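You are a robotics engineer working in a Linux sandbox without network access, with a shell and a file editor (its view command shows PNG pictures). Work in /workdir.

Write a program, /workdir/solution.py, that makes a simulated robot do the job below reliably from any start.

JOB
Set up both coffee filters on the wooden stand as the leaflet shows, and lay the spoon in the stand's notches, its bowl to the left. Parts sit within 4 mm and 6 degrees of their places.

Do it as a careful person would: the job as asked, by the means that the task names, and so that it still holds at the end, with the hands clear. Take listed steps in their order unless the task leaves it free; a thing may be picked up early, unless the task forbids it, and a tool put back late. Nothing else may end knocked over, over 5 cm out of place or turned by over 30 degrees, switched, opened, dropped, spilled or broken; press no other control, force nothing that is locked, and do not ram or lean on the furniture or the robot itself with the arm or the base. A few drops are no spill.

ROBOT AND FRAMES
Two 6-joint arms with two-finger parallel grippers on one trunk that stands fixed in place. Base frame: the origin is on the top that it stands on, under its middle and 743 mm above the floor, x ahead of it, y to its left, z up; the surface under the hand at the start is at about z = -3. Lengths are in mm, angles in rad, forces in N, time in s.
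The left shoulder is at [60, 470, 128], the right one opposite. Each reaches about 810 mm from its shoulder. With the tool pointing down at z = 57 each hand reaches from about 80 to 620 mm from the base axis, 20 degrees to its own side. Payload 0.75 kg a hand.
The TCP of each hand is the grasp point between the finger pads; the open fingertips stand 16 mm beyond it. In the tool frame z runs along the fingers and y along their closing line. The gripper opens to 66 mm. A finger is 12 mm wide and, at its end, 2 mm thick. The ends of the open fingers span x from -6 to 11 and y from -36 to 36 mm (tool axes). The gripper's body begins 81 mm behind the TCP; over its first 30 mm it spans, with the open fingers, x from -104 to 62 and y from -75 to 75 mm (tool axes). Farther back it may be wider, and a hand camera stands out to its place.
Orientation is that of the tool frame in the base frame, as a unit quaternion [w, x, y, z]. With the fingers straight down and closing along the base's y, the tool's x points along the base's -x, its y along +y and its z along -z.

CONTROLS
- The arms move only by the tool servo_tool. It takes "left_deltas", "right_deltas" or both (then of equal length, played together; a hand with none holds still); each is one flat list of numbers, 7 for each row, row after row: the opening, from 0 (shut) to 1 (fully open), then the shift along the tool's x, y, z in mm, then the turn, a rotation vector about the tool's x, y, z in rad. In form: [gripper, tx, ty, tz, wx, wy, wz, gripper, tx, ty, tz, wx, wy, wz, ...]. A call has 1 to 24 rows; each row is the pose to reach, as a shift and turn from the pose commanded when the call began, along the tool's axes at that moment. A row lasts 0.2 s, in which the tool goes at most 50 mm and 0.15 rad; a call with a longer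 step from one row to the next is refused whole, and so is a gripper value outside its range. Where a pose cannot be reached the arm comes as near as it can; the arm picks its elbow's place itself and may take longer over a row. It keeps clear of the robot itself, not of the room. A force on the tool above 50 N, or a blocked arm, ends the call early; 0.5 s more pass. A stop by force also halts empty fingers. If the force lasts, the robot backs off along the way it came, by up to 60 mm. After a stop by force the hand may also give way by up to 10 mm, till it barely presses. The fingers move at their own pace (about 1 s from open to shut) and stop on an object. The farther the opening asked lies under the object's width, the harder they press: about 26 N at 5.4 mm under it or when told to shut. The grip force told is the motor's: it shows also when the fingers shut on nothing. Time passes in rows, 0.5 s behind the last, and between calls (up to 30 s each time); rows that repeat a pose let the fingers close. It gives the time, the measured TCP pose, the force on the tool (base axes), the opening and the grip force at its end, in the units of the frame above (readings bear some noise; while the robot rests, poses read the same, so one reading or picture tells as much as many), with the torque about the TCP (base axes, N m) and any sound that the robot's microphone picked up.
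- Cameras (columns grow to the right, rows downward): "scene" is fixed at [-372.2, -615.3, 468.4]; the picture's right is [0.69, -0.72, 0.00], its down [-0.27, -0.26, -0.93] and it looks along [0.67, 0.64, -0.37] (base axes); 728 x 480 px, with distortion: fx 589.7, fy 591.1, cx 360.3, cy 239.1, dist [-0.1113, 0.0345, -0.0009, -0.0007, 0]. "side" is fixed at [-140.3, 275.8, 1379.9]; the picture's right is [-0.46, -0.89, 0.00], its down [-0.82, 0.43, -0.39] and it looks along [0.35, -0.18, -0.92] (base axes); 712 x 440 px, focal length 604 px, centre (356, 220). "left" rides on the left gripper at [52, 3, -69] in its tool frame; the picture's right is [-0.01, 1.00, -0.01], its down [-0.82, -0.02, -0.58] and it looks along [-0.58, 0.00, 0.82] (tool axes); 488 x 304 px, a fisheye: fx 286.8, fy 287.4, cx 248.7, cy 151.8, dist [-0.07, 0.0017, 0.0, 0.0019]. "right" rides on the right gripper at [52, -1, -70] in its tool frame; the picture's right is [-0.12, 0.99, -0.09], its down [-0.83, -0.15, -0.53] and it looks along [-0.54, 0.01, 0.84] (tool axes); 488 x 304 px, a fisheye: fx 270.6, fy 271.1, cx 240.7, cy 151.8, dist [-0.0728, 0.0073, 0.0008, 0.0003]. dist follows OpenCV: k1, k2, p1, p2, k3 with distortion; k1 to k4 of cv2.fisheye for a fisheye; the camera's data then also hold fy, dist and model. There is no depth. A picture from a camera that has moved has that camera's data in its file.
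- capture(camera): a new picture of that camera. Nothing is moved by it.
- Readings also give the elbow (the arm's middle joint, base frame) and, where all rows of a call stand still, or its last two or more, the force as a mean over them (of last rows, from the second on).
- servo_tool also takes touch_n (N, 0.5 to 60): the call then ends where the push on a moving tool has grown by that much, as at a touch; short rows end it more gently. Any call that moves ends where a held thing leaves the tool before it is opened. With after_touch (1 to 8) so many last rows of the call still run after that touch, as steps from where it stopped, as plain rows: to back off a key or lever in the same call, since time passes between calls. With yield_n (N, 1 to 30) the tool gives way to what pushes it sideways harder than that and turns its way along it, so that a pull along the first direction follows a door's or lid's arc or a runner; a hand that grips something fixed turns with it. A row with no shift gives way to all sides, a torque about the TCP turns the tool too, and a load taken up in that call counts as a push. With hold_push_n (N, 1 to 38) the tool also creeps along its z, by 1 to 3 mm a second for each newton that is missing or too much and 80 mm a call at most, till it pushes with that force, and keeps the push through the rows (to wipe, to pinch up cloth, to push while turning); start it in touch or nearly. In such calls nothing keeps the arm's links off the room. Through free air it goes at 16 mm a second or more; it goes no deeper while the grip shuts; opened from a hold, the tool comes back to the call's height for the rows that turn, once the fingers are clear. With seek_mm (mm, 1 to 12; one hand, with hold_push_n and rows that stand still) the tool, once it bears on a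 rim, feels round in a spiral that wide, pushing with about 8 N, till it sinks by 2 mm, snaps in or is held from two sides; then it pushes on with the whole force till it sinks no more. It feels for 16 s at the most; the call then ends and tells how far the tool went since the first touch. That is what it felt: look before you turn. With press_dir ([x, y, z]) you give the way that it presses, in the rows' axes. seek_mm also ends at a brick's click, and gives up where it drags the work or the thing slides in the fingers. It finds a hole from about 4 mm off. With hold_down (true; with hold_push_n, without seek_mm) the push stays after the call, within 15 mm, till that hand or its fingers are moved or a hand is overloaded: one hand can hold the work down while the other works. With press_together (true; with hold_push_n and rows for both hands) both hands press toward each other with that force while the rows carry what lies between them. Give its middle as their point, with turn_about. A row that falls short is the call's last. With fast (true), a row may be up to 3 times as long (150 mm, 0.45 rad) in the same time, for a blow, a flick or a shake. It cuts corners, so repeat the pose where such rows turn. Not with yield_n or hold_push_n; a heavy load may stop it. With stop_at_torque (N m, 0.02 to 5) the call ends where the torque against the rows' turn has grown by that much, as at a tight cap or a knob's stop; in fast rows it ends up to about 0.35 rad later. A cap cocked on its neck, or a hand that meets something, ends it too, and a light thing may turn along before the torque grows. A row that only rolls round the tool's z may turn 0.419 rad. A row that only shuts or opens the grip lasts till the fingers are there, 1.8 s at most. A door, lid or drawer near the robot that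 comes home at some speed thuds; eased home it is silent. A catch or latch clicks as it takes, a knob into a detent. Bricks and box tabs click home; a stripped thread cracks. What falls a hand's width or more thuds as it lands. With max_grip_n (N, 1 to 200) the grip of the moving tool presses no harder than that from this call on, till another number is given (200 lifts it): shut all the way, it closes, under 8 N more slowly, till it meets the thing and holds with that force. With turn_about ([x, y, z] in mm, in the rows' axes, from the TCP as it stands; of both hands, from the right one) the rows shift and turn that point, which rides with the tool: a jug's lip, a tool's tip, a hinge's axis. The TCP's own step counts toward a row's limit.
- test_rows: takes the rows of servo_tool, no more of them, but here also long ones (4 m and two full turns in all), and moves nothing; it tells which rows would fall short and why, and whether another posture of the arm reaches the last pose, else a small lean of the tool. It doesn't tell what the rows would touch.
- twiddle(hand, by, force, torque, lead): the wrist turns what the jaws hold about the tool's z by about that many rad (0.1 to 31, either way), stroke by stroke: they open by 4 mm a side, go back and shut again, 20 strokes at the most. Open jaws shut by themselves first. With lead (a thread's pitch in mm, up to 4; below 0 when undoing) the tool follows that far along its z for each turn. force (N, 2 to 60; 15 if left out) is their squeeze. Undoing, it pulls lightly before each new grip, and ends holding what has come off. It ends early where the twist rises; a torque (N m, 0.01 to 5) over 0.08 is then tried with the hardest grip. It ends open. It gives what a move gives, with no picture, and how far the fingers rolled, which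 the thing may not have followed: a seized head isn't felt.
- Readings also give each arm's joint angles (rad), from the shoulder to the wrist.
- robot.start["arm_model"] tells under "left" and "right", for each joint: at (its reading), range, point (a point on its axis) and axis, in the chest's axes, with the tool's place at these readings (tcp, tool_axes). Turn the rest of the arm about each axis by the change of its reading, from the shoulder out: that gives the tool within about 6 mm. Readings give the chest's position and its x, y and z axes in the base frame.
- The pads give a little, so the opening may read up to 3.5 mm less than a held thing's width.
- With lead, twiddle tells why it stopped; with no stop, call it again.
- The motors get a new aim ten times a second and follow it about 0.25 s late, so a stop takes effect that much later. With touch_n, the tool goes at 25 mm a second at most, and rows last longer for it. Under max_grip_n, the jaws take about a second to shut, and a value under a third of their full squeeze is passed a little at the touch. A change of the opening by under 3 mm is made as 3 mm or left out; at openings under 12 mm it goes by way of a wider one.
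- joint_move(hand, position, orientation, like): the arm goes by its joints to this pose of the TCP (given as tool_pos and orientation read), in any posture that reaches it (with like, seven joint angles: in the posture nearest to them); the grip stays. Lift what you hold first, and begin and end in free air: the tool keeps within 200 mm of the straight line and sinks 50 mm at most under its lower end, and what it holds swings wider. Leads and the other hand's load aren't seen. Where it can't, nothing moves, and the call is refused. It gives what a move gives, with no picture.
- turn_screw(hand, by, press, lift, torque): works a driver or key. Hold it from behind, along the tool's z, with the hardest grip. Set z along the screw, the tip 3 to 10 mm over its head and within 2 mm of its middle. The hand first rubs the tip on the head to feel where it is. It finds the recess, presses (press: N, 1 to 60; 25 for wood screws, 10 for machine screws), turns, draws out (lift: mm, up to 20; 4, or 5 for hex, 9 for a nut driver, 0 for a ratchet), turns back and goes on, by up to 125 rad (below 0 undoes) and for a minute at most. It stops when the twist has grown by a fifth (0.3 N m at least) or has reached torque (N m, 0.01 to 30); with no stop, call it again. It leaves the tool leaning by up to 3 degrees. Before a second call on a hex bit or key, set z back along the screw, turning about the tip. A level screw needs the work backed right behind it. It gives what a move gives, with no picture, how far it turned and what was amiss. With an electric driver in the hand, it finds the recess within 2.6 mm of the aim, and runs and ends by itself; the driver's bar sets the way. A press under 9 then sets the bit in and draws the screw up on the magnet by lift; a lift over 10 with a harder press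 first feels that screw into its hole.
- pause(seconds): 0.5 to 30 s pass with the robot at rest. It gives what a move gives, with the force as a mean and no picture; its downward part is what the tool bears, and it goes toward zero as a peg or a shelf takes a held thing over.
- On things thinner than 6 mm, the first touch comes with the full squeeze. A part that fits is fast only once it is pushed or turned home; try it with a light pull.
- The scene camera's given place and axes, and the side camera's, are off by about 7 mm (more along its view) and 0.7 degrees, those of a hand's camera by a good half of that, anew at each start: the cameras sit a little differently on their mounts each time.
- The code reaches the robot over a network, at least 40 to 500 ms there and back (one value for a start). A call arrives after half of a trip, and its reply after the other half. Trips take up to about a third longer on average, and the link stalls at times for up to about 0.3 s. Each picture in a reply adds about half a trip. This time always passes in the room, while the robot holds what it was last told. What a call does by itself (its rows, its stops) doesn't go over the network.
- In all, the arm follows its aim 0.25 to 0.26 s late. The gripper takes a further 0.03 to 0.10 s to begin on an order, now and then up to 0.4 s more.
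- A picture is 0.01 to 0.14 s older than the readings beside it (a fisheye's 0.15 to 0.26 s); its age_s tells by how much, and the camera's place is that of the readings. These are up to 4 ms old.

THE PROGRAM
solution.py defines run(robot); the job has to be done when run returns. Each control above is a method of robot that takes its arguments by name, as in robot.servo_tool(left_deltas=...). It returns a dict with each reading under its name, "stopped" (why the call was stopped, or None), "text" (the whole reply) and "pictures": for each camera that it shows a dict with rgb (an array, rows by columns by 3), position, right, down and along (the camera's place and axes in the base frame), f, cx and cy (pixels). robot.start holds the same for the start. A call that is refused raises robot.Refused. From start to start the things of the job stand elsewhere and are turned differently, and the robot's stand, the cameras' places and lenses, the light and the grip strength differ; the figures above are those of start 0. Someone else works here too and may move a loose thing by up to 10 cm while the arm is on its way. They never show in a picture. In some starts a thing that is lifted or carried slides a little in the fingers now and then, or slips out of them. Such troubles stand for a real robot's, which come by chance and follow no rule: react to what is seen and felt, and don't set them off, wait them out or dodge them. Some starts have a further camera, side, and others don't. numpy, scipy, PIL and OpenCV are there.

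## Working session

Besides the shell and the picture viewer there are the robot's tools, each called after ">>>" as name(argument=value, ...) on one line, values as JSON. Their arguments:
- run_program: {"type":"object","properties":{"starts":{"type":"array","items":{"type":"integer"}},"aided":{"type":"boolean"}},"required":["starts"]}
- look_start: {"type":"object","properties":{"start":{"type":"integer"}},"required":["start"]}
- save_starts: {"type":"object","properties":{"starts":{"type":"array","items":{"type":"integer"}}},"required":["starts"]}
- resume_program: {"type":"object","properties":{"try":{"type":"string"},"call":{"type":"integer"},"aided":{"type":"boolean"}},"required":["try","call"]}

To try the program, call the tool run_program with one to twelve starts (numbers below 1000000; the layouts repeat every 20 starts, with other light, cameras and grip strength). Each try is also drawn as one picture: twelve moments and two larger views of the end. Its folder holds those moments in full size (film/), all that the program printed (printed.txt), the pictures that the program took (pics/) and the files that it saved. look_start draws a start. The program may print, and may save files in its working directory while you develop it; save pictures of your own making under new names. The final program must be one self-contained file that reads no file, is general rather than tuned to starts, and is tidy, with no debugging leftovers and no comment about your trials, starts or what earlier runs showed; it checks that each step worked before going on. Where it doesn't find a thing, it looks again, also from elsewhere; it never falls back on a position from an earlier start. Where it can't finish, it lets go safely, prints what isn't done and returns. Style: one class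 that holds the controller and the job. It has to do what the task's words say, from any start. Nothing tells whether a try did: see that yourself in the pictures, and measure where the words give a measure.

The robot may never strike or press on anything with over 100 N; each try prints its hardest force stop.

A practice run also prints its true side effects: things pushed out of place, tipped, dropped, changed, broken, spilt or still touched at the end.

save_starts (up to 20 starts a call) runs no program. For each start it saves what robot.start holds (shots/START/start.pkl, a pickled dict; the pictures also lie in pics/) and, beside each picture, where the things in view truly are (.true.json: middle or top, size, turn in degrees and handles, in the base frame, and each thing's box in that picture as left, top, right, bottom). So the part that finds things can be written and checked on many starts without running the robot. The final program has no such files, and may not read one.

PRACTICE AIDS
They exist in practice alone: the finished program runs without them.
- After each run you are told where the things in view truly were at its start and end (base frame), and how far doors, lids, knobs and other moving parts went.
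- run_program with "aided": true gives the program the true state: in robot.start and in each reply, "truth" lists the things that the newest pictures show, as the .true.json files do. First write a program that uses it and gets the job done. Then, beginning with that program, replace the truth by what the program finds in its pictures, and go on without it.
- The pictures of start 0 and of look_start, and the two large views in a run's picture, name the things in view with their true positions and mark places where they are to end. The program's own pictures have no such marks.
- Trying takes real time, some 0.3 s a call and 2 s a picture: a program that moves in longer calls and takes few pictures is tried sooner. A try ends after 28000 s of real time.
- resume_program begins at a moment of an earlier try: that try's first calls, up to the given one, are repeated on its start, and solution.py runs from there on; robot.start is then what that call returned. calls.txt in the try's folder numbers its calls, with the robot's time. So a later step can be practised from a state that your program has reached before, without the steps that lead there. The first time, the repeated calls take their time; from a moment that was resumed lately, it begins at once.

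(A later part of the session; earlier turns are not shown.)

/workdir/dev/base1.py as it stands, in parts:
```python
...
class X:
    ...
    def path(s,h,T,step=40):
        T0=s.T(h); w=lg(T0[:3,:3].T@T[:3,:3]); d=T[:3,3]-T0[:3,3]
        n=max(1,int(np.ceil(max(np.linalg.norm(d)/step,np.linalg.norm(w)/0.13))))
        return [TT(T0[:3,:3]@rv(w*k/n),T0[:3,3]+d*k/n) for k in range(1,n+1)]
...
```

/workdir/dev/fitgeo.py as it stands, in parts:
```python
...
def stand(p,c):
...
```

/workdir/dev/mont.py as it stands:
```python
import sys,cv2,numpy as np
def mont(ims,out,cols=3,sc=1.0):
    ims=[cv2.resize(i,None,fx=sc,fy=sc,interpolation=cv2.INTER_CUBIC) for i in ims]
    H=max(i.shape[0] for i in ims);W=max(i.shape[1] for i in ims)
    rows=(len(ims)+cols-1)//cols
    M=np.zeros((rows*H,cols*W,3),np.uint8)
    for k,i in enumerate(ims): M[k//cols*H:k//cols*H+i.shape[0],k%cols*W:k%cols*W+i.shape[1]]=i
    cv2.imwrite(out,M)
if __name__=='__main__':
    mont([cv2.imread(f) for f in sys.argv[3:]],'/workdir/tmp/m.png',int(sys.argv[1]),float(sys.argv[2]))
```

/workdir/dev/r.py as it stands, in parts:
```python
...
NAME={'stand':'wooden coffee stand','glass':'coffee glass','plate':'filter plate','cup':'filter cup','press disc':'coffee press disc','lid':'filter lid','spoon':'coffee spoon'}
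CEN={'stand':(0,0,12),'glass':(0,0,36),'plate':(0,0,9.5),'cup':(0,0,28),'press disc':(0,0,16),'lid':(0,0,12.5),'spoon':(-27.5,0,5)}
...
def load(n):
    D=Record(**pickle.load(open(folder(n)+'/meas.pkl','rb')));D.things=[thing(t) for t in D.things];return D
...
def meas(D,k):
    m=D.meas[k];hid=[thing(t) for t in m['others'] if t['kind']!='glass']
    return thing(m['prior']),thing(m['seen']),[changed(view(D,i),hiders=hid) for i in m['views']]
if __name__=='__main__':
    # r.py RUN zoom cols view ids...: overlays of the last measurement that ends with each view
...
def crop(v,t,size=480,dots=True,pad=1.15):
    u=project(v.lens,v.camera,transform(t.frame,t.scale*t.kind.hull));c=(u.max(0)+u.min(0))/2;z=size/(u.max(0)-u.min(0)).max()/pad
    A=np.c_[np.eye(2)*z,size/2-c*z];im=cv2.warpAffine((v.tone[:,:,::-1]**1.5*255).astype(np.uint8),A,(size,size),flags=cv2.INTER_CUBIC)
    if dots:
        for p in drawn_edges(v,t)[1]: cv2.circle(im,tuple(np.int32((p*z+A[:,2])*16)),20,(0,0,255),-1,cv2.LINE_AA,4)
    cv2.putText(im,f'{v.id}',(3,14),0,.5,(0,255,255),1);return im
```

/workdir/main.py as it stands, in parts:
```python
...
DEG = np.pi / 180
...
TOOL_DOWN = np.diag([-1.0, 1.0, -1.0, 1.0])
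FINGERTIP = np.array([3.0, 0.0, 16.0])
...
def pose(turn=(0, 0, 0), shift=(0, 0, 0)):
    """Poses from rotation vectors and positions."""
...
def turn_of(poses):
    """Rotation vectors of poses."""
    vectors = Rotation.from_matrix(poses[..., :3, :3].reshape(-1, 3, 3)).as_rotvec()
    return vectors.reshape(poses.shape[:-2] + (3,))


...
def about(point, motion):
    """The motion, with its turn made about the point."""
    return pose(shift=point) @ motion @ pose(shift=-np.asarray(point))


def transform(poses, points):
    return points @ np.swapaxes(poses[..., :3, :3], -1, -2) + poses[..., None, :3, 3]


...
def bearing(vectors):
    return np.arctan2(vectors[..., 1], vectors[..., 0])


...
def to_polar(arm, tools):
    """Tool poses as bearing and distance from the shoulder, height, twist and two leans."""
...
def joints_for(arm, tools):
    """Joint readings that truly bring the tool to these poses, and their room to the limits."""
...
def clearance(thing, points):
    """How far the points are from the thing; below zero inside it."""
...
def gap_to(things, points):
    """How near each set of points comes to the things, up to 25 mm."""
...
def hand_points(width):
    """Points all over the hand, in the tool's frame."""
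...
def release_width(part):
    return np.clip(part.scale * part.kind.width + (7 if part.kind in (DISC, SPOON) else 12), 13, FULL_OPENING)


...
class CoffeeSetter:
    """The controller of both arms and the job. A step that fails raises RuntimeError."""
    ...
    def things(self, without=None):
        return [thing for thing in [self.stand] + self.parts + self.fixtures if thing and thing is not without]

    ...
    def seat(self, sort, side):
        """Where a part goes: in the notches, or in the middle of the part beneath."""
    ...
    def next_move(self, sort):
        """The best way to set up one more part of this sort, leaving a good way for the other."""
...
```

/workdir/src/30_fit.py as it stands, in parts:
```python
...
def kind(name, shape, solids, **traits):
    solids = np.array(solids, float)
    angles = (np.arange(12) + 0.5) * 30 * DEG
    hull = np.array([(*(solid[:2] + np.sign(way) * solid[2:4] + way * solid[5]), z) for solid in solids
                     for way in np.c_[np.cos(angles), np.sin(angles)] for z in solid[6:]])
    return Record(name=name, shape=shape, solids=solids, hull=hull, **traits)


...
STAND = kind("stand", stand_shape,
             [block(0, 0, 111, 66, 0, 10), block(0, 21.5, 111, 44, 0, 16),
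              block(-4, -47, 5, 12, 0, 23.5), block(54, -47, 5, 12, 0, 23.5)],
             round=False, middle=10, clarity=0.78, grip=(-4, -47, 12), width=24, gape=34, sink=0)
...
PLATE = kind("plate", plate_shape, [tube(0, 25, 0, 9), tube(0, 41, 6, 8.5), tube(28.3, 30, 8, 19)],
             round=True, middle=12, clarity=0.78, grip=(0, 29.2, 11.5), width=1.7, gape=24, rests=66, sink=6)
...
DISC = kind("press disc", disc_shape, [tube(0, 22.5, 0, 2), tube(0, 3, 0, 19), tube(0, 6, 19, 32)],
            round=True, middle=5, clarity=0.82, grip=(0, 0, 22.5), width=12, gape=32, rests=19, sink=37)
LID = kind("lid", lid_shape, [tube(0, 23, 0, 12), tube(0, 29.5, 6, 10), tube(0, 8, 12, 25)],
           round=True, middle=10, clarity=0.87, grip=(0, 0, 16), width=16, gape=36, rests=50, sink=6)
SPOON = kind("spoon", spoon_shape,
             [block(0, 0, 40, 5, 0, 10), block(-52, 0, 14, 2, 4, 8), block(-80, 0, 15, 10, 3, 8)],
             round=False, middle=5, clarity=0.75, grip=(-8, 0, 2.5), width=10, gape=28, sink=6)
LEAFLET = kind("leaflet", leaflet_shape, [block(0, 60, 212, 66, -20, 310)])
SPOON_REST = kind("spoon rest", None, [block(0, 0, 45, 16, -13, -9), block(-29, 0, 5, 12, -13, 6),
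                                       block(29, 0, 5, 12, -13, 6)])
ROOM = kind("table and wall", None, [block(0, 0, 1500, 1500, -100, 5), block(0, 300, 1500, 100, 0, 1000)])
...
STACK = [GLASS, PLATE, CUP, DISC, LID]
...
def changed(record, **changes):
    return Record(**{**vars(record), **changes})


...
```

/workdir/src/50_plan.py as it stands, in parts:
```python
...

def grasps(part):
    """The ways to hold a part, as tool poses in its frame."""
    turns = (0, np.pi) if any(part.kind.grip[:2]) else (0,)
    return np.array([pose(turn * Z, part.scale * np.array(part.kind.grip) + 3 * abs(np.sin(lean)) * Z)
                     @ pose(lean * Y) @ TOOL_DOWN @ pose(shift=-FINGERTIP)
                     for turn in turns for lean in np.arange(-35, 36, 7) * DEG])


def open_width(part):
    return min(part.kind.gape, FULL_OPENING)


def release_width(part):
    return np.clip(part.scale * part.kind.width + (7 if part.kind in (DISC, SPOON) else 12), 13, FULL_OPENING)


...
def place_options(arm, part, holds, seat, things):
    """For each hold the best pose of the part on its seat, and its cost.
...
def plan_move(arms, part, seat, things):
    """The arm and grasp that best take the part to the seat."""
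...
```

>>> run_program(starts=[0,1,3], aided=true)

```text
start 0: the program ran to its end; ended at 2064 s after 1178 calls; force stops 0; side effects: none; picture: runs/021_start0/film.png
truly, at the start (base frame, mm): wooden coffee stand middle [324.0, 5.0, 19.0], turned -93.0 degrees; coffee glass middle [145.0, 312.0, 37.0], turned -16.0 degrees; filter plate middle [380.0, 204.0, 16.0], turned 145.0 degrees; filter cup middle [311.0, 311.0, 34.0], turned 113.0 degrees; coffee press disc middle [442.0, 418.0, 13.0], turned -1.0 degrees; filter lid middle [226.0, 145.0, 19.0], turned -26.0 degrees; coffee glass middle [523.0, -280.0, 32.0], turned -49.0 degrees; filter plate middle [195.0, -356.0, 8.0], turned -16.0 degrees; filter cup middle [222.0, -236.0, 34.0], turned -4.0 degrees; coffee press disc middle [128.0, -249.0, 20.0], turned 174.0 degrees; filter lid middle [104.0, -159.0, 9.0], turned -45.0 degrees; coffee spoon middle [208.0, 7.0, 24.0], turned -94.0 degrees; white board middle [286.0, 7.0, 2.0], turned -93.0 degrees; spoon rest middle [206.0, -20.0, 16.0], turned -94.0 degrees; coffee set leaflet middle [545.0, 9.0, 130.0], turned -95.0 degrees
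truly, at the end (base frame, mm): wooden coffee stand middle [324.0, 8.0, 19.0], turned -93.0 degrees; coffee glass middle [347.0, 61.0, 52.0], turned -77.0 degrees; filter plate middle [347.0, 59.0, 91.0], turned 81.0 degrees; filter cup middle [346.0, 58.0, 118.0], turned 94.0 degrees; coffee press disc middle [347.0, 57.0, 125.0], turned -47.0 degrees; filter lid middle [347.0, 59.0, 152.0], turned -44.0 degrees; coffee glass middle [339.0, -49.0, 52.0], turned 71.0 degrees; filter plate middle [340.0, -49.0, 91.0], turned 102.0 degrees; filter cup middle [341.0, -49.0, 118.0], turned -8.0 degrees; coffee press disc middle [343.0, -49.0, 125.0], turned 37.0 degrees; filter lid middle [341.0, -48.0, 152.0], turned -61.0 degrees; coffee spoon middle [209.0, 10.0, 24.0], turned -94.0 degrees; light switch rocker middle [701.0, 504.0, 500.0], turned to 7.0 degrees (shut -7.0, open 7.0)
truly, parts that move: light switch rocker turns from -7 (shut) to 7 (open) degrees: 7 at the start, 7 to 7 on the way, 7 at the end
the lid was not where it should be
the lid was not where it should be
no lid can be brought to its place
calls 1177 pics 239 clock 2064 real 1415 cpu 173

start 1: the program ran to its end; ended at 902 s after 480 calls; force stops 0; side effects: cf press1 is still touched; picture: runs/021_start1/film.png
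truly, at the start (base frame, mm): wooden coffee stand middle [330.0, -71.0, 11.0], turned -92.0 degrees; coffee glass middle [395.0, 168.0, 34.0], turned -86.0 degrees; filter plate middle [333.0, 278.0, 1.0], turned 10.0 degrees; filter cup middle [124.0, 141.0, 16.0], turned -113.0 degrees; coffee press disc middle [0.0, 99.0, 5.0], turned -138.0 degrees; filter lid middle [278.0, 168.0, 12.0], turned -50.0 degrees; coffee glass middle [315.0, -325.0, 34.0], turned 53.0 degrees; filter plate middle [436.0, -397.0, 4.0], turned 17.0 degrees; filter cup middle [363.0, -249.0, 26.0], turned 29.0 degrees; coffee press disc middle [267.0, 96.0, 15.0], turned -132.0 degrees; filter lid middle [122.0, -280.0, 4.0], turned 91.0 degrees; coffee spoon middle [211.0, -71.0, 17.0], turned 90.0 degrees; white board middle [290.0, -70.0, -5.0], turned -92.0 degrees; spoon rest middle [211.0, -45.0, 9.0], turned 90.0 degrees; coffee set leaflet middle [545.0, -102.0, 123.0], turned -92.0 degrees
truly, at the end (base frame, mm): wooden coffee stand middle [330.0, -71.0, 11.0], turned -92.0 degrees; coffee glass middle [348.0, -21.0, 43.0], turned -102.0 degrees; filter plate middle [348.0, -21.0, 80.0], turned -51.0 degrees; filter cup middle [349.0, -21.0, 105.0], turned -85.0 degrees; coffee press disc middle [0.0, 99.0, 5.0], turned -138.0 degrees; filter lid middle [278.0, 168.0, 12.0], turned -50.0 degrees; coffee glass middle [346.0, -124.0, 43.0], turned 52.0 degrees; filter plate middle [347.0, -124.0, 80.0], turned -45.0 degrees; filter cup middle [348.0, -124.0, 105.0], turned 26.0 degrees; coffee press disc middle [267.0, 98.0, 25.0], turned -133.0 degrees; filter lid middle [122.0, -280.0, 4.0], turned 91.0 degrees; coffee spoon middle [211.0, -71.0, 17.0], turned 90.0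 degrees; spoon rest middle [211.0, -45.0, 9.0], turned 90.0 degrees; white board middle [290.0, -70.0, -5.0], turned -92.0 degrees; coffee set leaflet middle [545.0, -102.0, 123.0], turned -92.0 degrees
the press disc cannot be set down as it is held
calls 479 pics 80 clock 901 real 693 cpu 120

start 3: the program ran to its end; ended at 1082 s after 618 calls; force stops 0; side effects: cf press0 is still touched; picture: runs/021_start3/film.png
truly, at the start (base frame, mm): wooden coffee stand middle [380.0, -6.0, 13.0], turned -87.0 degrees; coffee glass middle [441.0, 177.0, 38.0], turned 32.0 degrees; filter plate middle [477.0, 298.0, 7.0], turned 113.0 degrees; filter cup middle [367.0, 169.0, 29.0], turned 25.0 degrees; coffee press disc middle [182.0, 331.0, 14.0], turned -86.0 degrees; filter lid middle [192.0, 102.0, 10.0], turned 8.0 degrees; coffee glass middle [206.0, -370.0, 33.0], turned 145.0 degrees; filter plate middle [428.0, -186.0, 10.0], turned 7.0 degrees; filter cup middle [264.0, -146.0, 29.0], turned 36.0 degrees; coffee press disc middle [329.0, -394.0, 7.0], turned -104.0 degrees; filter lid middle [198.0, -269.0, 8.0], turned 6.0 degrees; coffee spoon middle [257.0, -11.0, 19.0], turned 93.0 degrees; spoon rest middle [255.0, 18.0, 10.0], turned 93.0 degrees; white board middle [344.0, -6.0, -5.0], turned -87.0 degrees; coffee set leaflet middle [608.0, 17.0, 123.0], turned -85.0 degrees
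truly, at the end (base frame, mm): wooden coffee stand middle [380.0, -6.0, 13.0], turned -87.0 degrees; coffee glass middle [395.0, 53.0, 48.0], turned 20.0 degrees; filter plate middle [396.0, 52.0, 90.0], turned 75.0 degrees; filter cup middle [396.0, 52.0, 119.0], turned 14.0 degrees; coffee press disc middle [397.0, 52.0, 179.0], turned 42.0 degrees; filter lid middle [192.0, 102.0, 10.0], turned 8.0 degrees; coffee glass middle [404.0, -63.0, 48.0], turned 146.0 degrees; filter plate middle [405.0, -62.0, 90.0], turned -63.0 degrees; filter cup middle [405.0, -61.0, 119.0], turned 25.0 degrees; coffee press disc middle [406.0, -60.0, 127.0], turned -54.0 degrees; filter lid middle [198.0, -269.0, 8.0], turned 6.0 degrees; coffee spoon middle [257.0, -11.0, 19.0], turned 93.0 degrees; white board middle [344.0, -6.0, -5.0], turned -87.0 degrees; coffee set leaflet middle [608.0, 17.0, 123.0], turned -85.0 degrees; spoon rest middle [255.0, 18.0, 10.0], turned 93.0 degrees
truly, parts that move: light switch rocker turns from -7 (shut) to 7 (open) degrees: 7 at the start, 7 to 7 on the way, 7 at the end; red gift box left inner wall turns from 90 (shut) to 0 (open) degrees: -0 at the start, -0 to -0 on the way, -0 at the end; red gift box left wall top turns from 90 (shut) to 0 (open) degrees: -0 at the start, -0 to -0 on the way, -0 at the end; red gift box left lid wing turns from 90 (shut) to 0 (open) degrees: 0 at the start, 0 to 0 on the way, 0 at the end; red gift box left back ear turns from 90 (shut) to 0 (open) degrees: 0 at the start, 0 to 0 on the way, 0 at the end
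the glass was not where it should be
the plate was not where it should be
the press disc cannot be set down as it is held
calls 617 pics 100 clock 1081 real 803 cpu 119
```

```bash
cd /workdir; L(){ sed 's/  */ /g' | cut -c1-105; }; awk '/PICK lid/{p=1} p' runs/021_start0/log.txt | grep -v creep | L | head -48; echo; tail -8 runs/021_start1/log.txt | L; echo; tail -6 runs/021_start3/log.txt | L; grep -B2 'FAIL.*where' runs/021_start3/log.txt | L
```

```text
 606 PICK lid left [218.6 146.9 4.4] tilt 0 polar [-63.7 360.9 36.7 33.9 -0.3 -6.7]
 611 meas lid [86] like 0.84 d [ 0.7 3. -0.7] tilt 0.4>0.6
 614 meas lid [86, 87] like 0.85 d [0.2 0.1 0.3] tilt 0.6>0.4
 631 grip 0 -> 14.6 15.1 [-0.8 -0.1 -0.8]
 632 heave 20.0 went [ 2. -5.2 19.5] [5.3, -8.7, -3.9]
 634 meas lid [88] like 0.94 d [-0.4 0.6 -0.1] tilt 3.6>4.4
 638 meas lid [89] like 0.86 d [-0.1 -0.1 0.2] tilt 0.9>0.5
 652 heave -13.7 went [ 1.3 -1.5 -16. ] [-1.4, 0.4, 2.3]
 654 meas lid [90] like 0.97 d [0. 0. 0.] tilt 2.6>2.3
 656 grip 28 -> 27.5 0.1 [ 0. -0. 0.]
 657 heave 29.1 went [-2.2 3.2 23.4] [3.5, -4.4, -4.6]
 657 placed off [ 0.3 -0.5 -5.8] polar [-55.6 494. 204.8 7.2 -0.1 -6.2]
 664 meas lid [91, 92] like 0.35 d [-0.2 1.3 -3. ] tilt 2.3>2.2
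 892 FAIL set_up the lid was not where it should be
 892 PICK lid right [ 97.7 -157.5 -4.5] tilt 0 polar [ 83.1 315.7 27.8 5.9 0.1 -7.1]
 897 meas lid [162] like 1.12 d [-0.7 0.3 1.1] tilt 0.2>0.4
 900 meas lid [162, 163] like 1.09 d [-0.1 0.1 -0.3] tilt 0.4>0.7
 913 grip 0 -> 14.6 15.1 [-0.4 -0.7 -1.6]
 914 heave 20.0 went [-0.2 5.3 21.1] [0.7, 3.5, -6.2]
 916 meas lid [164] like 1.10 d [-0.6 0.3 -0.6] tilt 2.8>3.1
 920 meas lid [165] like 0.84 d [-0.3 0. -0.1] tilt 1.1>0.3
 920 meas lid [165] like 0.88 d [ 0.4 0.1 -0.7] tilt 1.1>2.7
 923 meas lid [166] like 0.98 d [-0.6 -0.2 0.4] tilt 0.7>1.4
 933 heave -13.2 went [ 0.5 1.1 -13.3] [-2.1, -3.7, 1.9]
 935 meas lid [167] like 0.87 d [ 0. -0.4 0.6] tilt 3.1>3.3
 937 grip 28 -> 27.5 0.0 [0.2 0.5 3.2]
 938 heave 29.3 went [-2.1 -2.7 28.7] [12.2, 17.3, 5.9]
 938 placed off [ 0.7 -0.3 -3.5] polar [ 57.2 502.6 218. 15. -1.5 -6.7]
 945 meas lid [168, 169] like 0.30 d [ 3.7 3. -3.1] tilt 3.3>5.3
1176 FAIL set_up the lid was not where it should be

 452 meas press disc [77, 78] like 0.73 d [ 0.1 0.7 -1.1] tilt 0.3>1.0
 467 creep 15 from [ -3.6 0.1 -19.7] to [ 0.6 -0.1 0.1] j3 52
 475 creep 8 from [ 0.6 -0.1 -12.9] to [-0.4 -0.3 -0.9] j3 54
 476 grip 0 -> 10.4 15.8 [-0.5 0.4 -2.2]
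 477 heave 20.0 went [ 0.2 0.8 10.6] [2.4, 7.1, -7.1]
 479 meas press disc [79] like 0.63 d [-1.1 -1. 1.3] tilt 1.6>0.8
 479 meas press disc [79] like 0.70 d [-1.1 -3.5 7.4] tilt 1.6>6.6
 479 FAIL place the press disc cannot be set down as it is held

 608 grip 0 -> 12.0 15.6 [-0.8 -0.1 -0.5]
 609 heave 20.0 went [ 7.6 -6.6 21.4] [2.9, -2.0, -2.3]
 611 meas press disc [98] like 0.89 d [-0.4 -0.6 0.1] tilt 24.8>25.7
 617 meas press disc [99] like 0.81 d [-0.4 1. 0.5] tilt 1.4>2.1
 617 meas press disc [99] like 0.86 d [-0.6 1.9 1.4] tilt 1.4>5.5
 617 FAIL place the press disc cannot be set down as it is held
 162 PICK glass right [ 215.6 -365.4 -4.1] tilt 13 polar [ 33.1 175.6 72.3 13.1 -0.2 -5.7]
 168 meas glass [39] like 0.07 d [ 4. -3.1 1.5] tilt 12.7>11.0
 185 FAIL pick the glass was not where it should be
--
 270 grip 14 -> 14.0 0.0 [ 0.2 -0.4 0.1]
 271 heave 31.5 went [-1. -1.1 31.6] [14.1, 9.1, 1.6]
 287 FAIL place the plate was not where it should be
```

```bash
cd /workdir && L(){ sed 's/  */ /g' | cut -c1-105; }; awk '/PICK press/{p=1} /PICK lid/{p=0} p' runs/021_start0/log.txt | grep -A11 'heave 20' | L; awk '$1>250&&$1<272' runs/021_start3/log.txt | L; python3 - <<'E'
import sys;sys.path.insert(0,'dev')
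from r import *
ims=[]
for n,ids in(('21_0',(90,92,169)),('21_1',(78,79)),('21_3',(99,))):
  D=load(n)
  for i in ids:
    k=[k for k,m in enumerate(D.meas) if m['views'][-1]==i][0];p,s,vs=meas(D,k);ims.append(crop(vs[-1],s,380,pad=1.4))
mont(ims,'tmp/m.png',3)
E
```

```text
 485 heave 20.0 went [ 0.9 8.1 22.7] [-0.2, 8.6, -1.3]
 487 meas press disc [76] like 0.92 d [-0.3 -0.6 0.3] tilt 21.7>23.2
 493 meas press disc [77] like 0.87 d [-1. -0.9 0.9] tilt 1.2>0.6
 499 creep 6 from [ 1.3 1. -13.4] to [ 0.3 -0.5 -0.6] j3 65
 512 creep 13 from [ 0.3 -0.4 -27.6] to [-0.1 -0.2 -0.3] j3 70
 513 heave -18.3 went [ 1.7 0.7 -12.8] [-8.1, -11.3, 2.5]
 515 grip 19 -> 19.0 0.1 [ 0.5 -0.3 -0. ]
 516 heave 29.4 went [-0.6 -0.6 21.7] [4.4, 6.6, -2.4]
 516 placed off [-1.4 -1.2 54.5] polar [ 56.9 507.5 166.2 -15.6 1. -8.9]
 523 meas press disc [78, 79] like 1.08 d [ 4. 2.2 -52.5] tilt 0.6>2.0
 523 DONE press disc [ 54.1 20.7 106. ] tilt 2.0 calls 65
 523 PICK press disc left [433.7 421.2 -4.3] tilt 1 polar [ -7.3 377.6 34.4 21.7 -0.6 -7.1]
--
 548 heave 20.0 went [ 4. -0.1 19.8] [8.0, -1.5, -4.5]
 550 meas press disc [82] like 1.00 d [-0.5 0.4 -0.3] tilt 3.2>3.6
 555 meas press disc [83] like 0.85 d [-0.8 0.5 0.7] tilt 1.4>2.0
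 580 creep 25 from [ 0.2 -0.2 -10. ] to [ 0.6 -0.1 -0.9] j3 63
 594 creep 14 from [ 0.6 -0.2 -27.9] to [ 0.1 -0.2 1. ] j3 68
 595 heave -17.0 went [ 0.6 -0.9 -11.7] [-8.0, 12.6, -2.1]
 597 grip 19 -> 19.0 0.1 [ 0.3 0.2 -0. ]
 598 heave 29.5 went [-0.2 0.4 26. ] [6.2, -9.7, -2.1]
 598 placed off [-0.2 0.2 51.3] polar [-55.6 498. 173.2 23. 0.4 -7.3]
 606 meas press disc [84, 85] like 1.04 d [ 0.9 -1.6 -50.3] tilt 2.0>0.6
 606 DONE press disc [-54.2 19.3 105. ] tilt 0.6 calls 83
 252 creep 6 from [ -0.1 -0.2 -15.8] to [ 0.5 -0.2 -0.6] j3 83
 261 creep 9 from [ 0.5 -0.2 -13.5] to [0.9 0.3 1. ] j3 84
 262 grip 0 -> 2.6 20.1 [-0.1 -0.1 -0. ]
 263 heave 20.0 went [ 2.8 1. 17.9] [9.8, 4.1, -4.8]
 265 meas plate [54] like 0.83 d [-0.8 0.7 1.6] tilt 1.7>1.7
 265 meas plate [54] like 0.85 d [-0.5 -0.7 1.2] tilt 1.7>3.5
 266 STOP stopped in row 7 (right hand): the held thing left the tool; the commanded pose is now the meas
 268 meas plate [55] like 0.00 d [0. 0. 0.] tilt 3.4>3.4
 268 meas plate [55] like 0.12 d [-4.6 16.4 7.9] tilt 3.4>14.0
 270 grip 14 -> 14.0 0.0 [ 0.2 -0.4 0.1]
 271 heave 31.5 went [-1. -1.1 31.6] [14.1, 9.1, 1.6]
```

View /workdir/tmp/m.png

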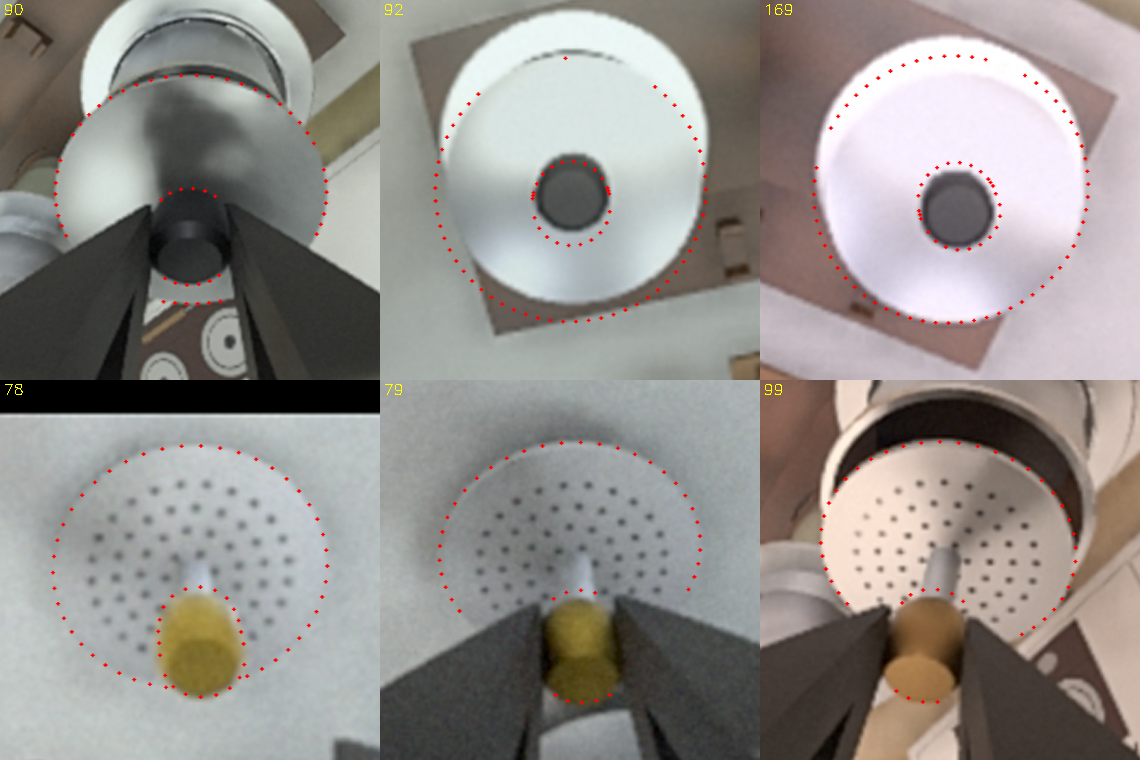

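```bash
cd /workdir && python3 - <<'E'
import sys;sys.path.insert(0,'dev')
from r import *
D=load('21_0');last=None
for i,v in enumerate(D.views):
    T=v['truth']
    s=[(t['centre'],t['yaw']) for t in T if t['name']=='wooden coffee stand']
    if s and s!=last: print(i,v['call'],s);last=s
print(D.views[40]['truth'][0])
E
L(){ sed 's/  */ /g' | cut -c1-105; }; grep -A1 'heave -' runs/021_start0/log.txt | grep -v '^--' | L | head -14; grep -h STOP runs/021*/log.txt
```

```text
0 7 [([324.0, 5.0, 19.0], -93.0)]
55 310 [([324.0, 8.0, 19.0], -93.0)]
{'name': 'wooden coffee stand', 'centre': [324.0, 5.0, 19.0], 'size': [216.0, 128.0, 24.0], 'yaw': -93.0, 'tilt': 0, 'foot_top_z': [7.0, 30.0]}
 168 heave -12.7 went [-0.2 0.8 -8. ] [-6.9, -12.1, 3.6]
 170 meas glass [36] like 1.26 d [-0. 0.1 -0. ] tilt 2.2>2.0
 226 heave -13.8 went [-0.4 -0.2 -9.6] [4.7, -6.2, 11.8]
 228 meas glass [43] like 1.46 d [ 0. -0.3 -0. ] tilt 2.4>2.0
 273 heave -14.9 went [ 0.2 -1.2 -11.8] [-7.6, 11.4, 2.6]
 275 meas plate [50] like 1.12 d [0.3 0.6 0.6] tilt 0.4>2.1
 323 heave -13.0 went [ -1.2 0.4 -11.5] [-7.7, -12.2, 1.1]
 325 meas plate [57] like 1.09 d [0.3 0.1 2.5] tilt 3.9>2.3
 371 heave -18.1 went [ -0.4 0.7 -13.3] [-7.5, -11.0, -0.1]
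 373 meas cup [64] like 0.99 d [-0.1 -0.2 0.4] tilt 2.5>1.1
 446 heave -18.8 went [ 0.2 -0.4 -14.2] [-4.9, 9.0, 1.4]
 448 meas cup [71] like 1.14 d [-0.2 -0. 0.2] tilt 2.3>2.5
 513 heave -18.3 went [ 1.7 0.7 -12.8] [-8.1, -11.3, 2.5]
 515 grip 19 -> 19.0 0.1 [ 0.5 -0.3 -0. ]
 266   STOP stopped in row 7 (right hand): the held thing left the tool; the commanded pose is now the measured one [-4.7, -2.7, -2.3] 0.0
```

```bash
cd /workdir && L(){ sed 's/  */ /g' | cut -c1-105; }; awk '$1>284&&$1<312' runs/021_start0/log.txt | L;  python3 - <<'E'
import sys;sys.path.insert(0,'dev')
from r import *
D=load('21_0')
for i in (0,53,54,55): print([(t['name'][:9],t['centre'],t['yaw'],t['tilt']) for t in D.views[i]['truth'] if t['name']=='white board' or (t['name']=='filter plate' and t['centre'][1]<-200)])
print([t['size'] for t in D.start if t['name']=='white board'])
E
python3 dev/r.py 21_0 1 3 53 54 55
```

```text
 285 meas plate [51, 52] like 1.05 d [2.4 0.1 0.3] tilt 2.1>0.9
 285 DONE plate [-55.3 20. 75.7] tilt 0.9 calls 47
 285 PICK plate right [ 189.1 -354.3 -3.4] tilt 5 polar [ 45.3 197.3 26.2 -59.4 4.9 0.5]
 291 meas plate [53] like 1.06 d [0.2 1.7 0.2] tilt 4.9>1.3
 294 meas plate [53, 54] like 1.05 d [ 0.2 -0.3 0.1] tilt 1.3>2.1
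 301 creep 7 from [ -1. 1.8 -18.6] to [ 0.1 -0.1 -0.2] j3 147
 306 creep 5 from [ 0.1 -0.1 -13.7] to [ 0.2 -0.6 -0.3] j3 149
 307 grip 0 -> 1.4 15.6 [ 0.6 -2. -0.4]
 308 heave 20.0 went [ 7. 8.3 21.8] [4.3, 4.4, -4.7]
 310 meas plate [55] like 1.04 d [ 1.3 -0.9 -2.1] tilt 6.5>4.6
[('filter pl', [195.0, -356.0, 8.0], -16.0, 4), ('white boa', [286.0, 7.0, 2.0], -93.0, 0)]
[('filter pl', [195.0, -356.0, 8.0], -16.0, 4), ('white boa', [286.0, 7.0, 2.0], -93.0, 0)]
[('filter pl', [195.0, -356.0, 8.0], -16.0, 4), ('white boa', [286.0, 7.0, 2.0], -93.0, 0)]
[('filter pl', [204.0, -347.0, 25.0], -14.0, 6), ('white boa', [286.0, 10.0, 2.0], -93.0, 0)]
[[662.0, 264.0, 10.0]]
```

View /workdir/tmp/m.png

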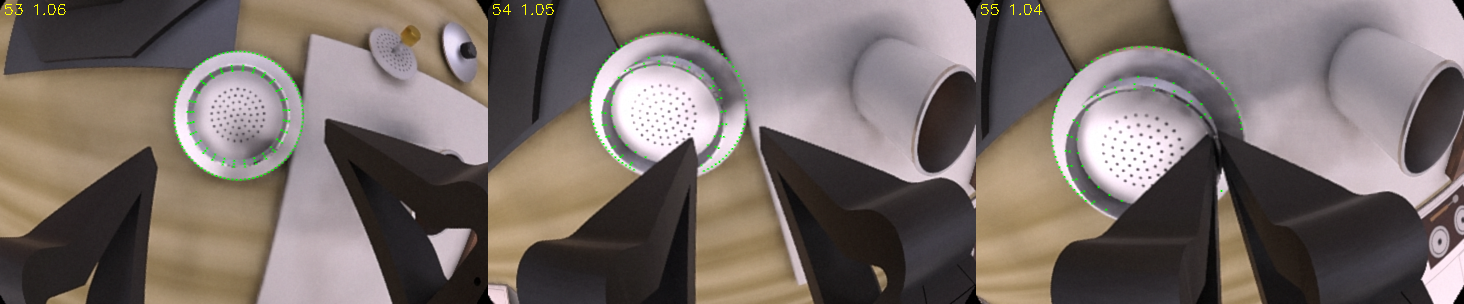

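```bash
cd /workdir
python3 - <<'E'
p='/workdir/src/30_fit.py';s=open(p).read()
s=s.replace("gape=36, rests=50","gape=36, rests=31").replace("grip=(0, 0, 22.5)","grip=(0, 0, 24.5)")
open(p,'w').write(s)
p='/workdir/src/50_plan.py';s=open(p).read()
a=s.index('def grasps');b=s.index('def open_width')
s=s[:a]+'''def grasps(part):
    """The ways to hold a part, as tool poses in its frame."""
    turns = (0, np.pi) if part.kind in (PLATE, SPOON) else (0,)
    leans, shifts = (np.arange(-35, 36, 7), [0]) if part.kind.round else (np.arange(-70, 71, 10), [-8, 12])
    return np.array([pose(turn * Z, part.scale * (part.kind.grip + shift * X) + 3 * abs(np.sin(lean)) * Z)
                     @ pose(lean * Y) @ TOOL_DOWN @ pose(shift=-FINGERTIP)
                     for turn, lean, shift in product(turns, leans * DEG, shifts)])


'''+s[b:]
s=s.replace("(7 if part.kind in (DISC, SPOON) else 12)","(5.5 if part.kind in (DISC, SPOON) else 12)")
open(p,'w').write(s)
p='/workdir/src/30_fit.py';s=open(p).read()
s=s.replace("grip=(-8, 0, 2.5)","grip=(0, 0, 2.5)")
open(p,'w').write(s)
E
./mk dev/log.py
cat > dev/plan.py <<'E'
from r import *
import os
def truth(s):
    T={}
    for f in glob.glob(f'/workdir/shots/{s}/pics/*.true.json'):
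        for t in json.load(open(f))['things']: T[(t['name'],tuple(t['centre']))]=t
    return list(T.values())
def world(s):
    st=pickle.load(open(f'/workdir/shots/{s}/start.pkl','rb'));c=CoffeeSetter(Record(start=st));T=truth(s)
    S=next(t for t in T if t['name']==NAME['stand']);sc=S['size'][0]/220
    def mk(t,k): return Record(kind=k,scale=sc,frame=pose(t['yaw']*DEG*Z,t['centre'])@pose(shift=-sc*np.array(CEN[k.name])))
    c.stand=mk(S,STAND);c.parts=[mk(t,k) for k in STACK+[SPOON] for t in T if t['name']==NAME[k.name]]
    L=next(t for t in T if t['name']=='coffee set leaflet');room=pose(L['yaw']*DEG*Z,(*L['centre'][:2],c.stand.frame[2,3]-9.5))@pose(shift=-98*Y)
    c.fixtures+=[Record(kind=LEAFLET,frame=room@pose(-30*DEG*X),scale=1),Record(kind=ROOM,frame=room,scale=1)]+[changed(p,kind=SPOON_REST) for p in c.parts if p.kind is SPOON]
    return c
if __name__=='__main__':
  for s in map(int,sys.argv[1:]):
    c=world(s);o=[]
    for sort in [*chain(*zip(STACK, STACK)), SPOON]:
        try: m=c.next_move(sort)
        except RuntimeError as e:
            o.append(sort.name[:2]+'!!');side=int(len(c.stacks[0])>len(c.stacks[1]));m=Record(part=next(p for p in c.parts if p.kind is sort and all(p is not q for q in chain(*c.stacks))),side=side,seat=c.seat(sort,side),arm=None)
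            if sort is SPOON:
                t=plan_move(c.arms,m.part,m.part.frame@pose(np.pi*Z),c.things(m.part));o.append(f'flip{t.cost:.0f}');m.part.frame=t.seat;m=changed(plan_move(c.arms,m.part,m.seat,c.things(m.part)),side=0)
        if m.arm:
            o.append(f'{sort.name[:2]}{m.arm.name[0].upper()}{m.cost:.0f}')
            if sort is SPOON:
                f=place_options(m.arm,m.part,m.hold[None],m.seat,c.things(m.part))[0][0];o.append(f'lean{np.arcsin(-m.hold[0,2])/DEG:.0f} roll{turn_of(inv(m.seat)@f)[0]/DEG:.0f} q{(joints_for(m.arm,f@m.hold)[0]/DEG).round().astype(int)[2:]}')
        m.part.frame=m.seat;c.stacks[m.side].append(m.part)
    print(s,c.stand.frame[:2,3].astype(int),f'{c.stand.scale:.2f}',' '.join(o),flush=True)
E
(python3 dev/plan.py 0 1 2 3 4 5 6 7 8 9 > tmp/a.txt 2>&1 & python3 dev/plan.py 10 11 12 13 14 15 16 17 18 19 > tmp/b.txt 2>&1; wait); cat tmp/a.txt tmp/b.txt | sed 's/  */ /g'
```

```text
Still running in the background as job /tmp/bash_jobs.1000/cfd553e1a0ec (pid 4258).
```

```bash
cat /tmp/bash_jobs.1000/cfd553e1a0ec/stdout
```

```text
0 [324 5] 0.98 glR3 glL3 plL2 plR5 cuR2 cuL3 prR3 prL4 liL2 liR3 spR4 lean-0 roll25 q[ 82 -28 63 0]
1 [330 -71] 0.93 glR2 glL2 plR4 plL6 cuR1 cuL4 prR6 prL11 liR3 liL3 spR6 lean-0 roll25 q[103 -31 52 1]
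2 [404 35] 1.07 glL2 glR3 plL4 plR6 cuR3 cuL3 prR7 prL9 liL4 liR5 spL4 lean-10 roll20 q[ 90 -13 43 -32]
3 [380 -6] 1.06 glL1 glR4 plR2 plL3 cuL2 cuR2 prR4 prL5 liL3 liR3 spL4 lean-10 roll20 q[ 75 -19 53 -12]
4 [236 -31] 1.03 glR1 glL2 plR3 plL5 cuR2 cuL3 prL2 prR3 liR3 liL3 spL10 lean-0 roll25 q[ 75 -27 66 0]
5 [333 -26] 0.94 glL2 glR4 plR3 plL4 cuR2 cuL3 prR3 prL5 liR3 liL4 spL6 lean-10 roll25 q[ 74 -27 55 0]
6 [353 -46] 1.04 glR2 glL2 plL3 plR4 cuR3 cuL4 prL3 prR3 liR4 liL5 spR5 lean-10 roll20 q[ 86 -24 68 169]
7 [367 3] 1.05 glL2 glR3 plL3 plR3 cuR4 cuL4 prR3 prL3 liR3 liL3 spL4 lean-10 roll20 q[ 83 -18 48 -18]
8 [398 88] 0.99 glL1 glR6 plL3 plR6 cuL3 cuL4 prL6 prR12 liL2 liL4 spL5 lean-10 roll25 q[ 98 -29 43 -3]
9 [370 87] 0.96 glL1 glR3 plR5 plL6 cuL1 cuL3 prL4 prR12 liL3 liR3 spL6 lean-10 roll25 q[106 -28 36 -11]
10 [402 -61] 0.92 glR2 glL4 plR3 plL8 cuR2 cuL3 prL11 prR22 liR3 liL5 spR16 lean-20 roll20 q[ 43 28 83 -45]
11 [365 75] 0.99 glL2 glR2 plL3 plR5 cuL2 cuL3 prL2 prL6 liL3 liR6 spL6 lean-10 roll25 q[ 99 -30 44 0]
12 [398 78] 1.00 glL3 glR4 plL5 plR5 cuL2 cuR5 prL2 prL5 liL3 liR3 sp!! flip3 spLinf lean-70 roll0 q[ 29 -25 140 151]
13 [313 45] 1.04 glL1 glR4 plL3 plR3 cuL3 cuR4 prR4 prL4 liL2 liR3 spL4 lean-10 roll20 q[ 95 -23 48 0]
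14 [280 5] 0.99 glR2 glL3 plR3 plL4 cuL2 cuR3 prL2 prR3 liL2 liR3 spL6 lean-10 roll25 q[ 87 -30 54 10]
15 [357 -47] 1.08 glL2 glR3 plR3 plL4 cuR1 cuL3 prR4 prL4 liR3 liL4 spR5 lean-10 roll20 q[ 87 -24 66 169]
16 [392 33] 1.07 glL2 glR5 plR3 plL4 cuL4 cuR4 prL3 prR5 liR3 liL3 spL3 lean-10 roll20 q[ 91 -14 42 -32]
17 [379 13] 0.98 glR1 glL1 plL3 plR4 cuL2 cuR3 prR5 prL6 liL3 liR4 spR4 lean-0 roll25 q[ 76 -27 61 -10]
18 [365 -33] 0.92 glR1 glL3 plR3 plL4 cuL2 cuR3 prR2 prL8 liR4 liL5 spR6 lean-0 roll25 q[ 91 -28 55 -8]
19 [305 -14] 0.95 glR1 glL3 plR3 plL4 cuL2 cuR2 prL4 prR5 liR3 liL11 spR6 lean-0 roll25 q[ 90 -29 59 2]
```

```bash
cd /workdir && cat > tmp/sp.py <<'E'
import sys;sys.path.insert(0,'dev')
from plan import *
for s in (12,10):
    c=world(s);n={}
    for p in c.parts:
        if p.kind.round: side=n[p.kind.name]=n.get(p.kind.name,-1)+1;p.frame=c.seat(p.kind,side);c.stacks[side].append(p)
    sp=c.parts[-1];seat=c.seat(SPOON,0);print(s,'leaflet',(inv(c.stand.frame)@c.fixtures[3].frame)[:3,3],'spoon',sp.frame[:3,3],bearing(sp.frame[:3,0])/DEG,bearing(seat[:3,0])/DEG,[t['size'] for t in truth(s) if 'coffee set' in t['name']])
    arm=c.arms[0]
    for turn in(0,180):
      for lean in (20,30,40,50):
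        for roll in (20,30):
            h=pose(shift=(-8,0,3.5))@pose(lean*DEG*Y)@pose(turn*DEG*Z)@TOOL_DOWN@pose(shift=-FINGERTIP);t=seat@about(5*Z,pose(roll*DEG*X))@h
            q,room=joints_for(arm,t);P=transform(t,hand_points(release_width(sp)))
            g={}
            for o in c.things(sp):
                x=[gap_to([o],P+r*Z) for r in(0,7,20,45)]
                if min(x)<6: g[o.kind.name[:3]]=np.round(x).astype(int).tolist()
            print(turn,lean,roll,(q/DEG).astype(int)[2:],f'{room:.2f}',int(to_polar(arm,t)[3]/DEG),g)
E
python3 tmp/sp.py | sed "s/  */ /g;s/'//g;s/, /,/g"
```

```text
12 leaflet [ 87.1 -106.6 -9.5] spoon [272.1 157.7 18. ] 111.00000000000001 92.0 [[420.0,193.0,265.0]]
0 20 20 [ 63 28 78 121] 0.41 138 {pla: [9,7,6,13],cup: [-1,-1,2,20],lid: [3,3,-1,16],lea: [1,4,11,23]}
0 20 30 [ 51 32 90 125] 0.28 140 {sta: [5,12,18,25],lea: [-4,-4,-3,9]}
0 30 20 [ 73 38 70 113] 0.47 140 {sta: [5,12,20,25],pla: [8,7,5,9],cup: [0,0,0,15],lid: [3,3,-1,11],lea: [-2,1,8,20]}
0 30 30 [ 64 41 81 117] 0.36 143 {sta: [4,11,19,25],lea: [-4,-4,-4,8]}
0 40 20 [ 81 49 64 102] 0.51 142 {sta: [5,10,21,25],pla: [9,5,5,5],cup: [0,0,0,10],lid: [5,2,0,6],lea: [-4,-2,5,17]}
0 40 30 [ 74 51 73 109] 0.42 146 {sta: [3,9,19,25],lea: [-4,-4,-4,7]}
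0 50 20 [88 63 60 90] 0.52 144 {sta: [1,5,17,25],pla: [6,8,3,0],cup: [-1,-1,-1,10],lid: [16,11,3,5],lea: [-4,-4,2,14]}
0 50 30 [83 62 68 98] 0.45 149 {sta: [1,3,14,25],pla: [14,12,9,5],lea: [-4,-4,-4,7],tab: [4,11,24,25]}
180 20 20 [ 61 28 79 -57] 0.39 -40 {cup: [0,0,0,21],lid: [3,2,0,17],lea: [2,6,12,25]}
180 20 30 [ 49 33 91 -53] 0.26 -39 {sta: [5,12,18,25],lea: [-4,-4,-3,10]}
180 30 20 [ 71 37 70 -65] 0.46 -39 {sta: [5,12,20,25],pla: [10,6,5,13],cup: [0,0,2,15],lid: [3,2,-1,11],lea: [0,3,10,22]}
180 30 30 [ 62 41 81 -60] 0.35 -36 {sta: [4,11,19,25],lea: [-4,-4,-4,9]}
180 40 20 [ 80 49 64 -76] 0.51 -37 {sta: [5,12,21,25],pla: [7,8,4,9],cup: [0,0,1,12],lid: [4,1,-1,9],lea: [-3,0,7,19]}
180 40 30 [ 72 50 74 -69] 0.41 -33 {sta: [3,10,20,25],lea: [-4,-4,-4,8]}
180 50 20 [ 87 62 61 -88] 0.52 -35 {sta: [4,11,21,25],pla: [5,5,6,6],cup: [0,0,0,9],lid: [8,2,2,6],lea: [-4,-3,4,16]}
180 50 30 [ 81 62 69 -79] 0.45 -30 {sta: [3,10,20,25],lea: [-4,-4,-4,7]}
10 leaflet [131. -84.1 -9.5] spoon [247.3 16.2 17.4] 96.0 84.0 [[420.0,193.0,265.0]]
0 20 20 [ 33 25 89 130] -1.00 140 {sta: [6,10,19,25],pla: [7,5,5,13],cup: [3,4,7,17],lid: [-1,-2,4,20],lea: [-4,-4,3,15]}
0 20 30 [ 31 30 96 131] -1.00 141 {sta: [4,10,18,25],lea: [-4,-4,-4,0]}
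0 30 20 [ 35 34 81 127] -1.00 141 {sta: [5,11,20,25],pla: [6,6,3,10],cup: [1,1,2,16],lid: [0,-3,-1,17],lea: [-4,-4,-1,11]}
0 30 30 [ 34 38 89 129] -1.00 144 {sta: [4,10,18,25],lea: [-4,-4,-4,-2]}
0 40 20 [ 27 43 79 125] -0.02 143 {sta: [4,10,20,25],pla: [4,4,4,6],cup: [-1,-1,3,14],lid: [0,-3,-1,15],lea: [-4,-4,-4,7]}
0 40 30 [ 37 47 81 126] -1.00 147 {sta: [3,8,19,25],lea: [-4,-4,-4,-4]}
0 50 20 [ 47 55 67 112] 0.15 145 {sta: [1,5,17,25],pla: [8,4,1,1],cup: [-1,-1,6,12],lid: [9,3,2,15],lea: [-4,-4,-4,3],tab: [6,13,25,25]}
0 50 30 [ 34 57 77 123] 0.02 150 {sta: [1,3,14,25],pla: [13,10,7,5],lea: [-4,-4,-4,-4],tab: [3,10,23,25]}
180 20 20 [ 32 25 89 -49] -1.00 -39 {sta: [6,10,19,25],pla: [6,5,8,16],cup: [1,1,9,18],lid: [0,-3,3,18],lea: [-4,-1,6,18]}
180 20 30 [ 31 30 96 -48] -1.00 -37 {sta: [4,10,18,25],lea: [-4,-4,-4,3]}
180 30 20 [ 35 34 82 -52] -1.00 -37 {sta: [5,11,20,25],pla: [7,5,5,13],cup: [4,4,6,16],lid: [-2,-2,2,19],lea: [-4,-4,2,14]}
180 30 30 [ 33 38 89 -49] -1.00 -35 {sta: [4,10,18,25],lea: [-4,-4,-4,0]}
180 40 20 [ 19 43 82 -51] -0.15 -36 {sta: [4,11,20,25],pla: [6,6,1,10],cup: [2,2,2,14],lid: [-2,-2,1,15],lea: [-4,-4,-2,10]}
180 40 30 [-16 48 98 -33] -1.00 -32 {sta: [3,10,19,25],lea: [-4,-4,-4,-3]}
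180 50 20 [ 44 55 68 -66] 0.14 -34 {sta: [4,11,20,25],pla: [5,4,6,6],cup: [1,1,2,12],lid: [0,-1,-1,13],lea: [-4,-4,-4,6]}
180 50 30 [ 29 56 78 -54] -0.01 -29 {sta: [3,10,19,25],pla: [13,12,6,10],lea: [-4,-4,-4,-4]}
```

```bash
cd /workdir && cat > tmp/sp.py <<'E'
import sys;sys.path.insert(0,'dev')
from plan import *
for s in map(int,sys.argv[1:]):
  for pull in (15,25,35):
    c=world(s);n={};c.stand.frame=c.stand.frame@pose(shift=pull*Y)
    room=min((clearance(c.stand,transform(t.frame,t.scale*t.kind.hull)).min().round().item(),t.kind.name) for t in c.parts+c.fixtures[-1:])
    for p in c.parts:
        if p.kind.round: side=n[p.kind.name]=n.get(p.kind.name,-1)+1;p.frame=c.seat(p.kind,side);c.stacks[side].append(p)
    sp=c.parts[-1];seat=c.seat(SPOON,0);m=plan_move(c.arms,sp,seat,c.things(sp))
    f=place_options(m.arm,m.part,m.hold[None],m.seat,c.things(m.part))[0][0];P=transform(f@m.hold,hand_points(release_width(sp)))
    g={o.kind.name[:3]:int(x) for o in c.things(sp) if (x:=min(gap_to([o],P+r*Z) for r in(0,7,20,45)))<10}
    print(s,pull,room,f'{m.arm.name} {m.cost:.0f} lean{np.arcsin(-m.hold[0,2])/DEG:.0f} roll{turn_of(inv(m.seat)@f)[0]/DEG:.0f} q{(joints_for(m.arm,f@m.hold)[0]/DEG).round().astype(int)[2:]}',g)
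E
(python3 tmp/sp.py 10 30 > tmp/a.txt & python3 tmp/sp.py 12 32 >tmp/b.txt; wait); cat tmp/a.txt tmp/b.txt | sed "s/  */ /g;s/'//g;s/, /,/g"
```

```text
10 15 (30.0,press disc) right 13 lean-20 roll20 q[ 49 28 80 -46] {sta: 5,cup: 7,lid: 3}
10 25 (30.0,press disc) right 11 lean-20 roll20 q[ 53 29 78 -46] {sta: 5,cup: 7,lid: 3}
10 35 (30.0,press disc) right 13 lean-20 roll20 q[ 56 29 76 -46] {sta: 5,cup: 7,lid: 3}
30 15 (30.0,press disc) right 13 lean-20 roll20 q[ 49 28 80 -46] {sta: 5,cup: 7,lid: 3}
30 25 (30.0,press disc) right 11 lean-20 roll20 q[ 53 29 78 -46] {sta: 5,cup: 7,lid: 3}
30 35 (30.0,press disc) right 13 lean-20 roll20 q[ 56 29 76 -46] {sta: 5,cup: 7,lid: 3}
12 15 (3.0,spoon) left 8 lean10 roll25 q[ 55 23 92 -53] {sta: 4,cup: 6,lid: 4,lea: 8}
12 25 (0.0,spoon) left 7 lean10 roll25 q[ 59 23 90 -53] {sta: 4,cup: 6,lid: 4}
12 35 (-4.0,spoon rest) left 11 lean20 roll25 q[ 72 31 79 -60] {sta: 2,cup: 7,lid: 5}
32 15 (3.0,spoon) left 8 lean10 roll25 q[ 55 23 92 -53] {sta: 4,cup: 6,lid: 4,lea: 8}
32 25 (0.0,spoon) left 7 lean10 roll25 q[ 59 23 90 -53] {sta: 4,cup: 6,lid: 4}
32 35 (-4.0,spoon rest) left 11 lean20 roll25 q[ 72 31 79 -60] {sta: 2,cup: 7,lid: 5}
```

>>> look_start(start=10)

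```text
clock: 0.0
left_tool_pos: [340.5, 90.0, 217.0]
left_orientation: [-0.005, 0.003, 1.0, 0.006]
left_ft_force: [0.0, 1.2, 0.3]
left_moment: [-0.02, -0.05, -0.01]
left_gripper_width: 66.0
left_grip_force: 0.0
left_joint angles: [0.934, 0.426, 0.0, 1.012, 0.002, 1.721, 0.929]
left_elbow: [166.1, 327.0, 376.9]
right_tool_pos: [323.6, -139.2, 259.4]
right_orientation: [-0.005, -0.003, 1.0, -0.007]
right_ft_force: [-0.2, 0.0, -0.5]
right_moment: [-0.01, 0.02, 0.0]
right_gripper_width: 66.0
right_grip_force: 0.2
right_joint angles: [0.897, 0.25, 0.0, 1.138, 0.0, 1.773, 0.892]
right_elbow: [142.0, -367.0, 404.0]
chest position: [0.1, 0.0, 128.1]
chest axes: [[1.0, 0.0, 0.0], [0.0, 1.0, 0.0], [0.0, 0.0, 1.0]]
pictures: runs/022_start10/pics/000_scene.png, runs/022_start10/pics/000_right.png, runs/022_start10/pics/000_left.png, runs/022_start10/pics/000_side.png
```

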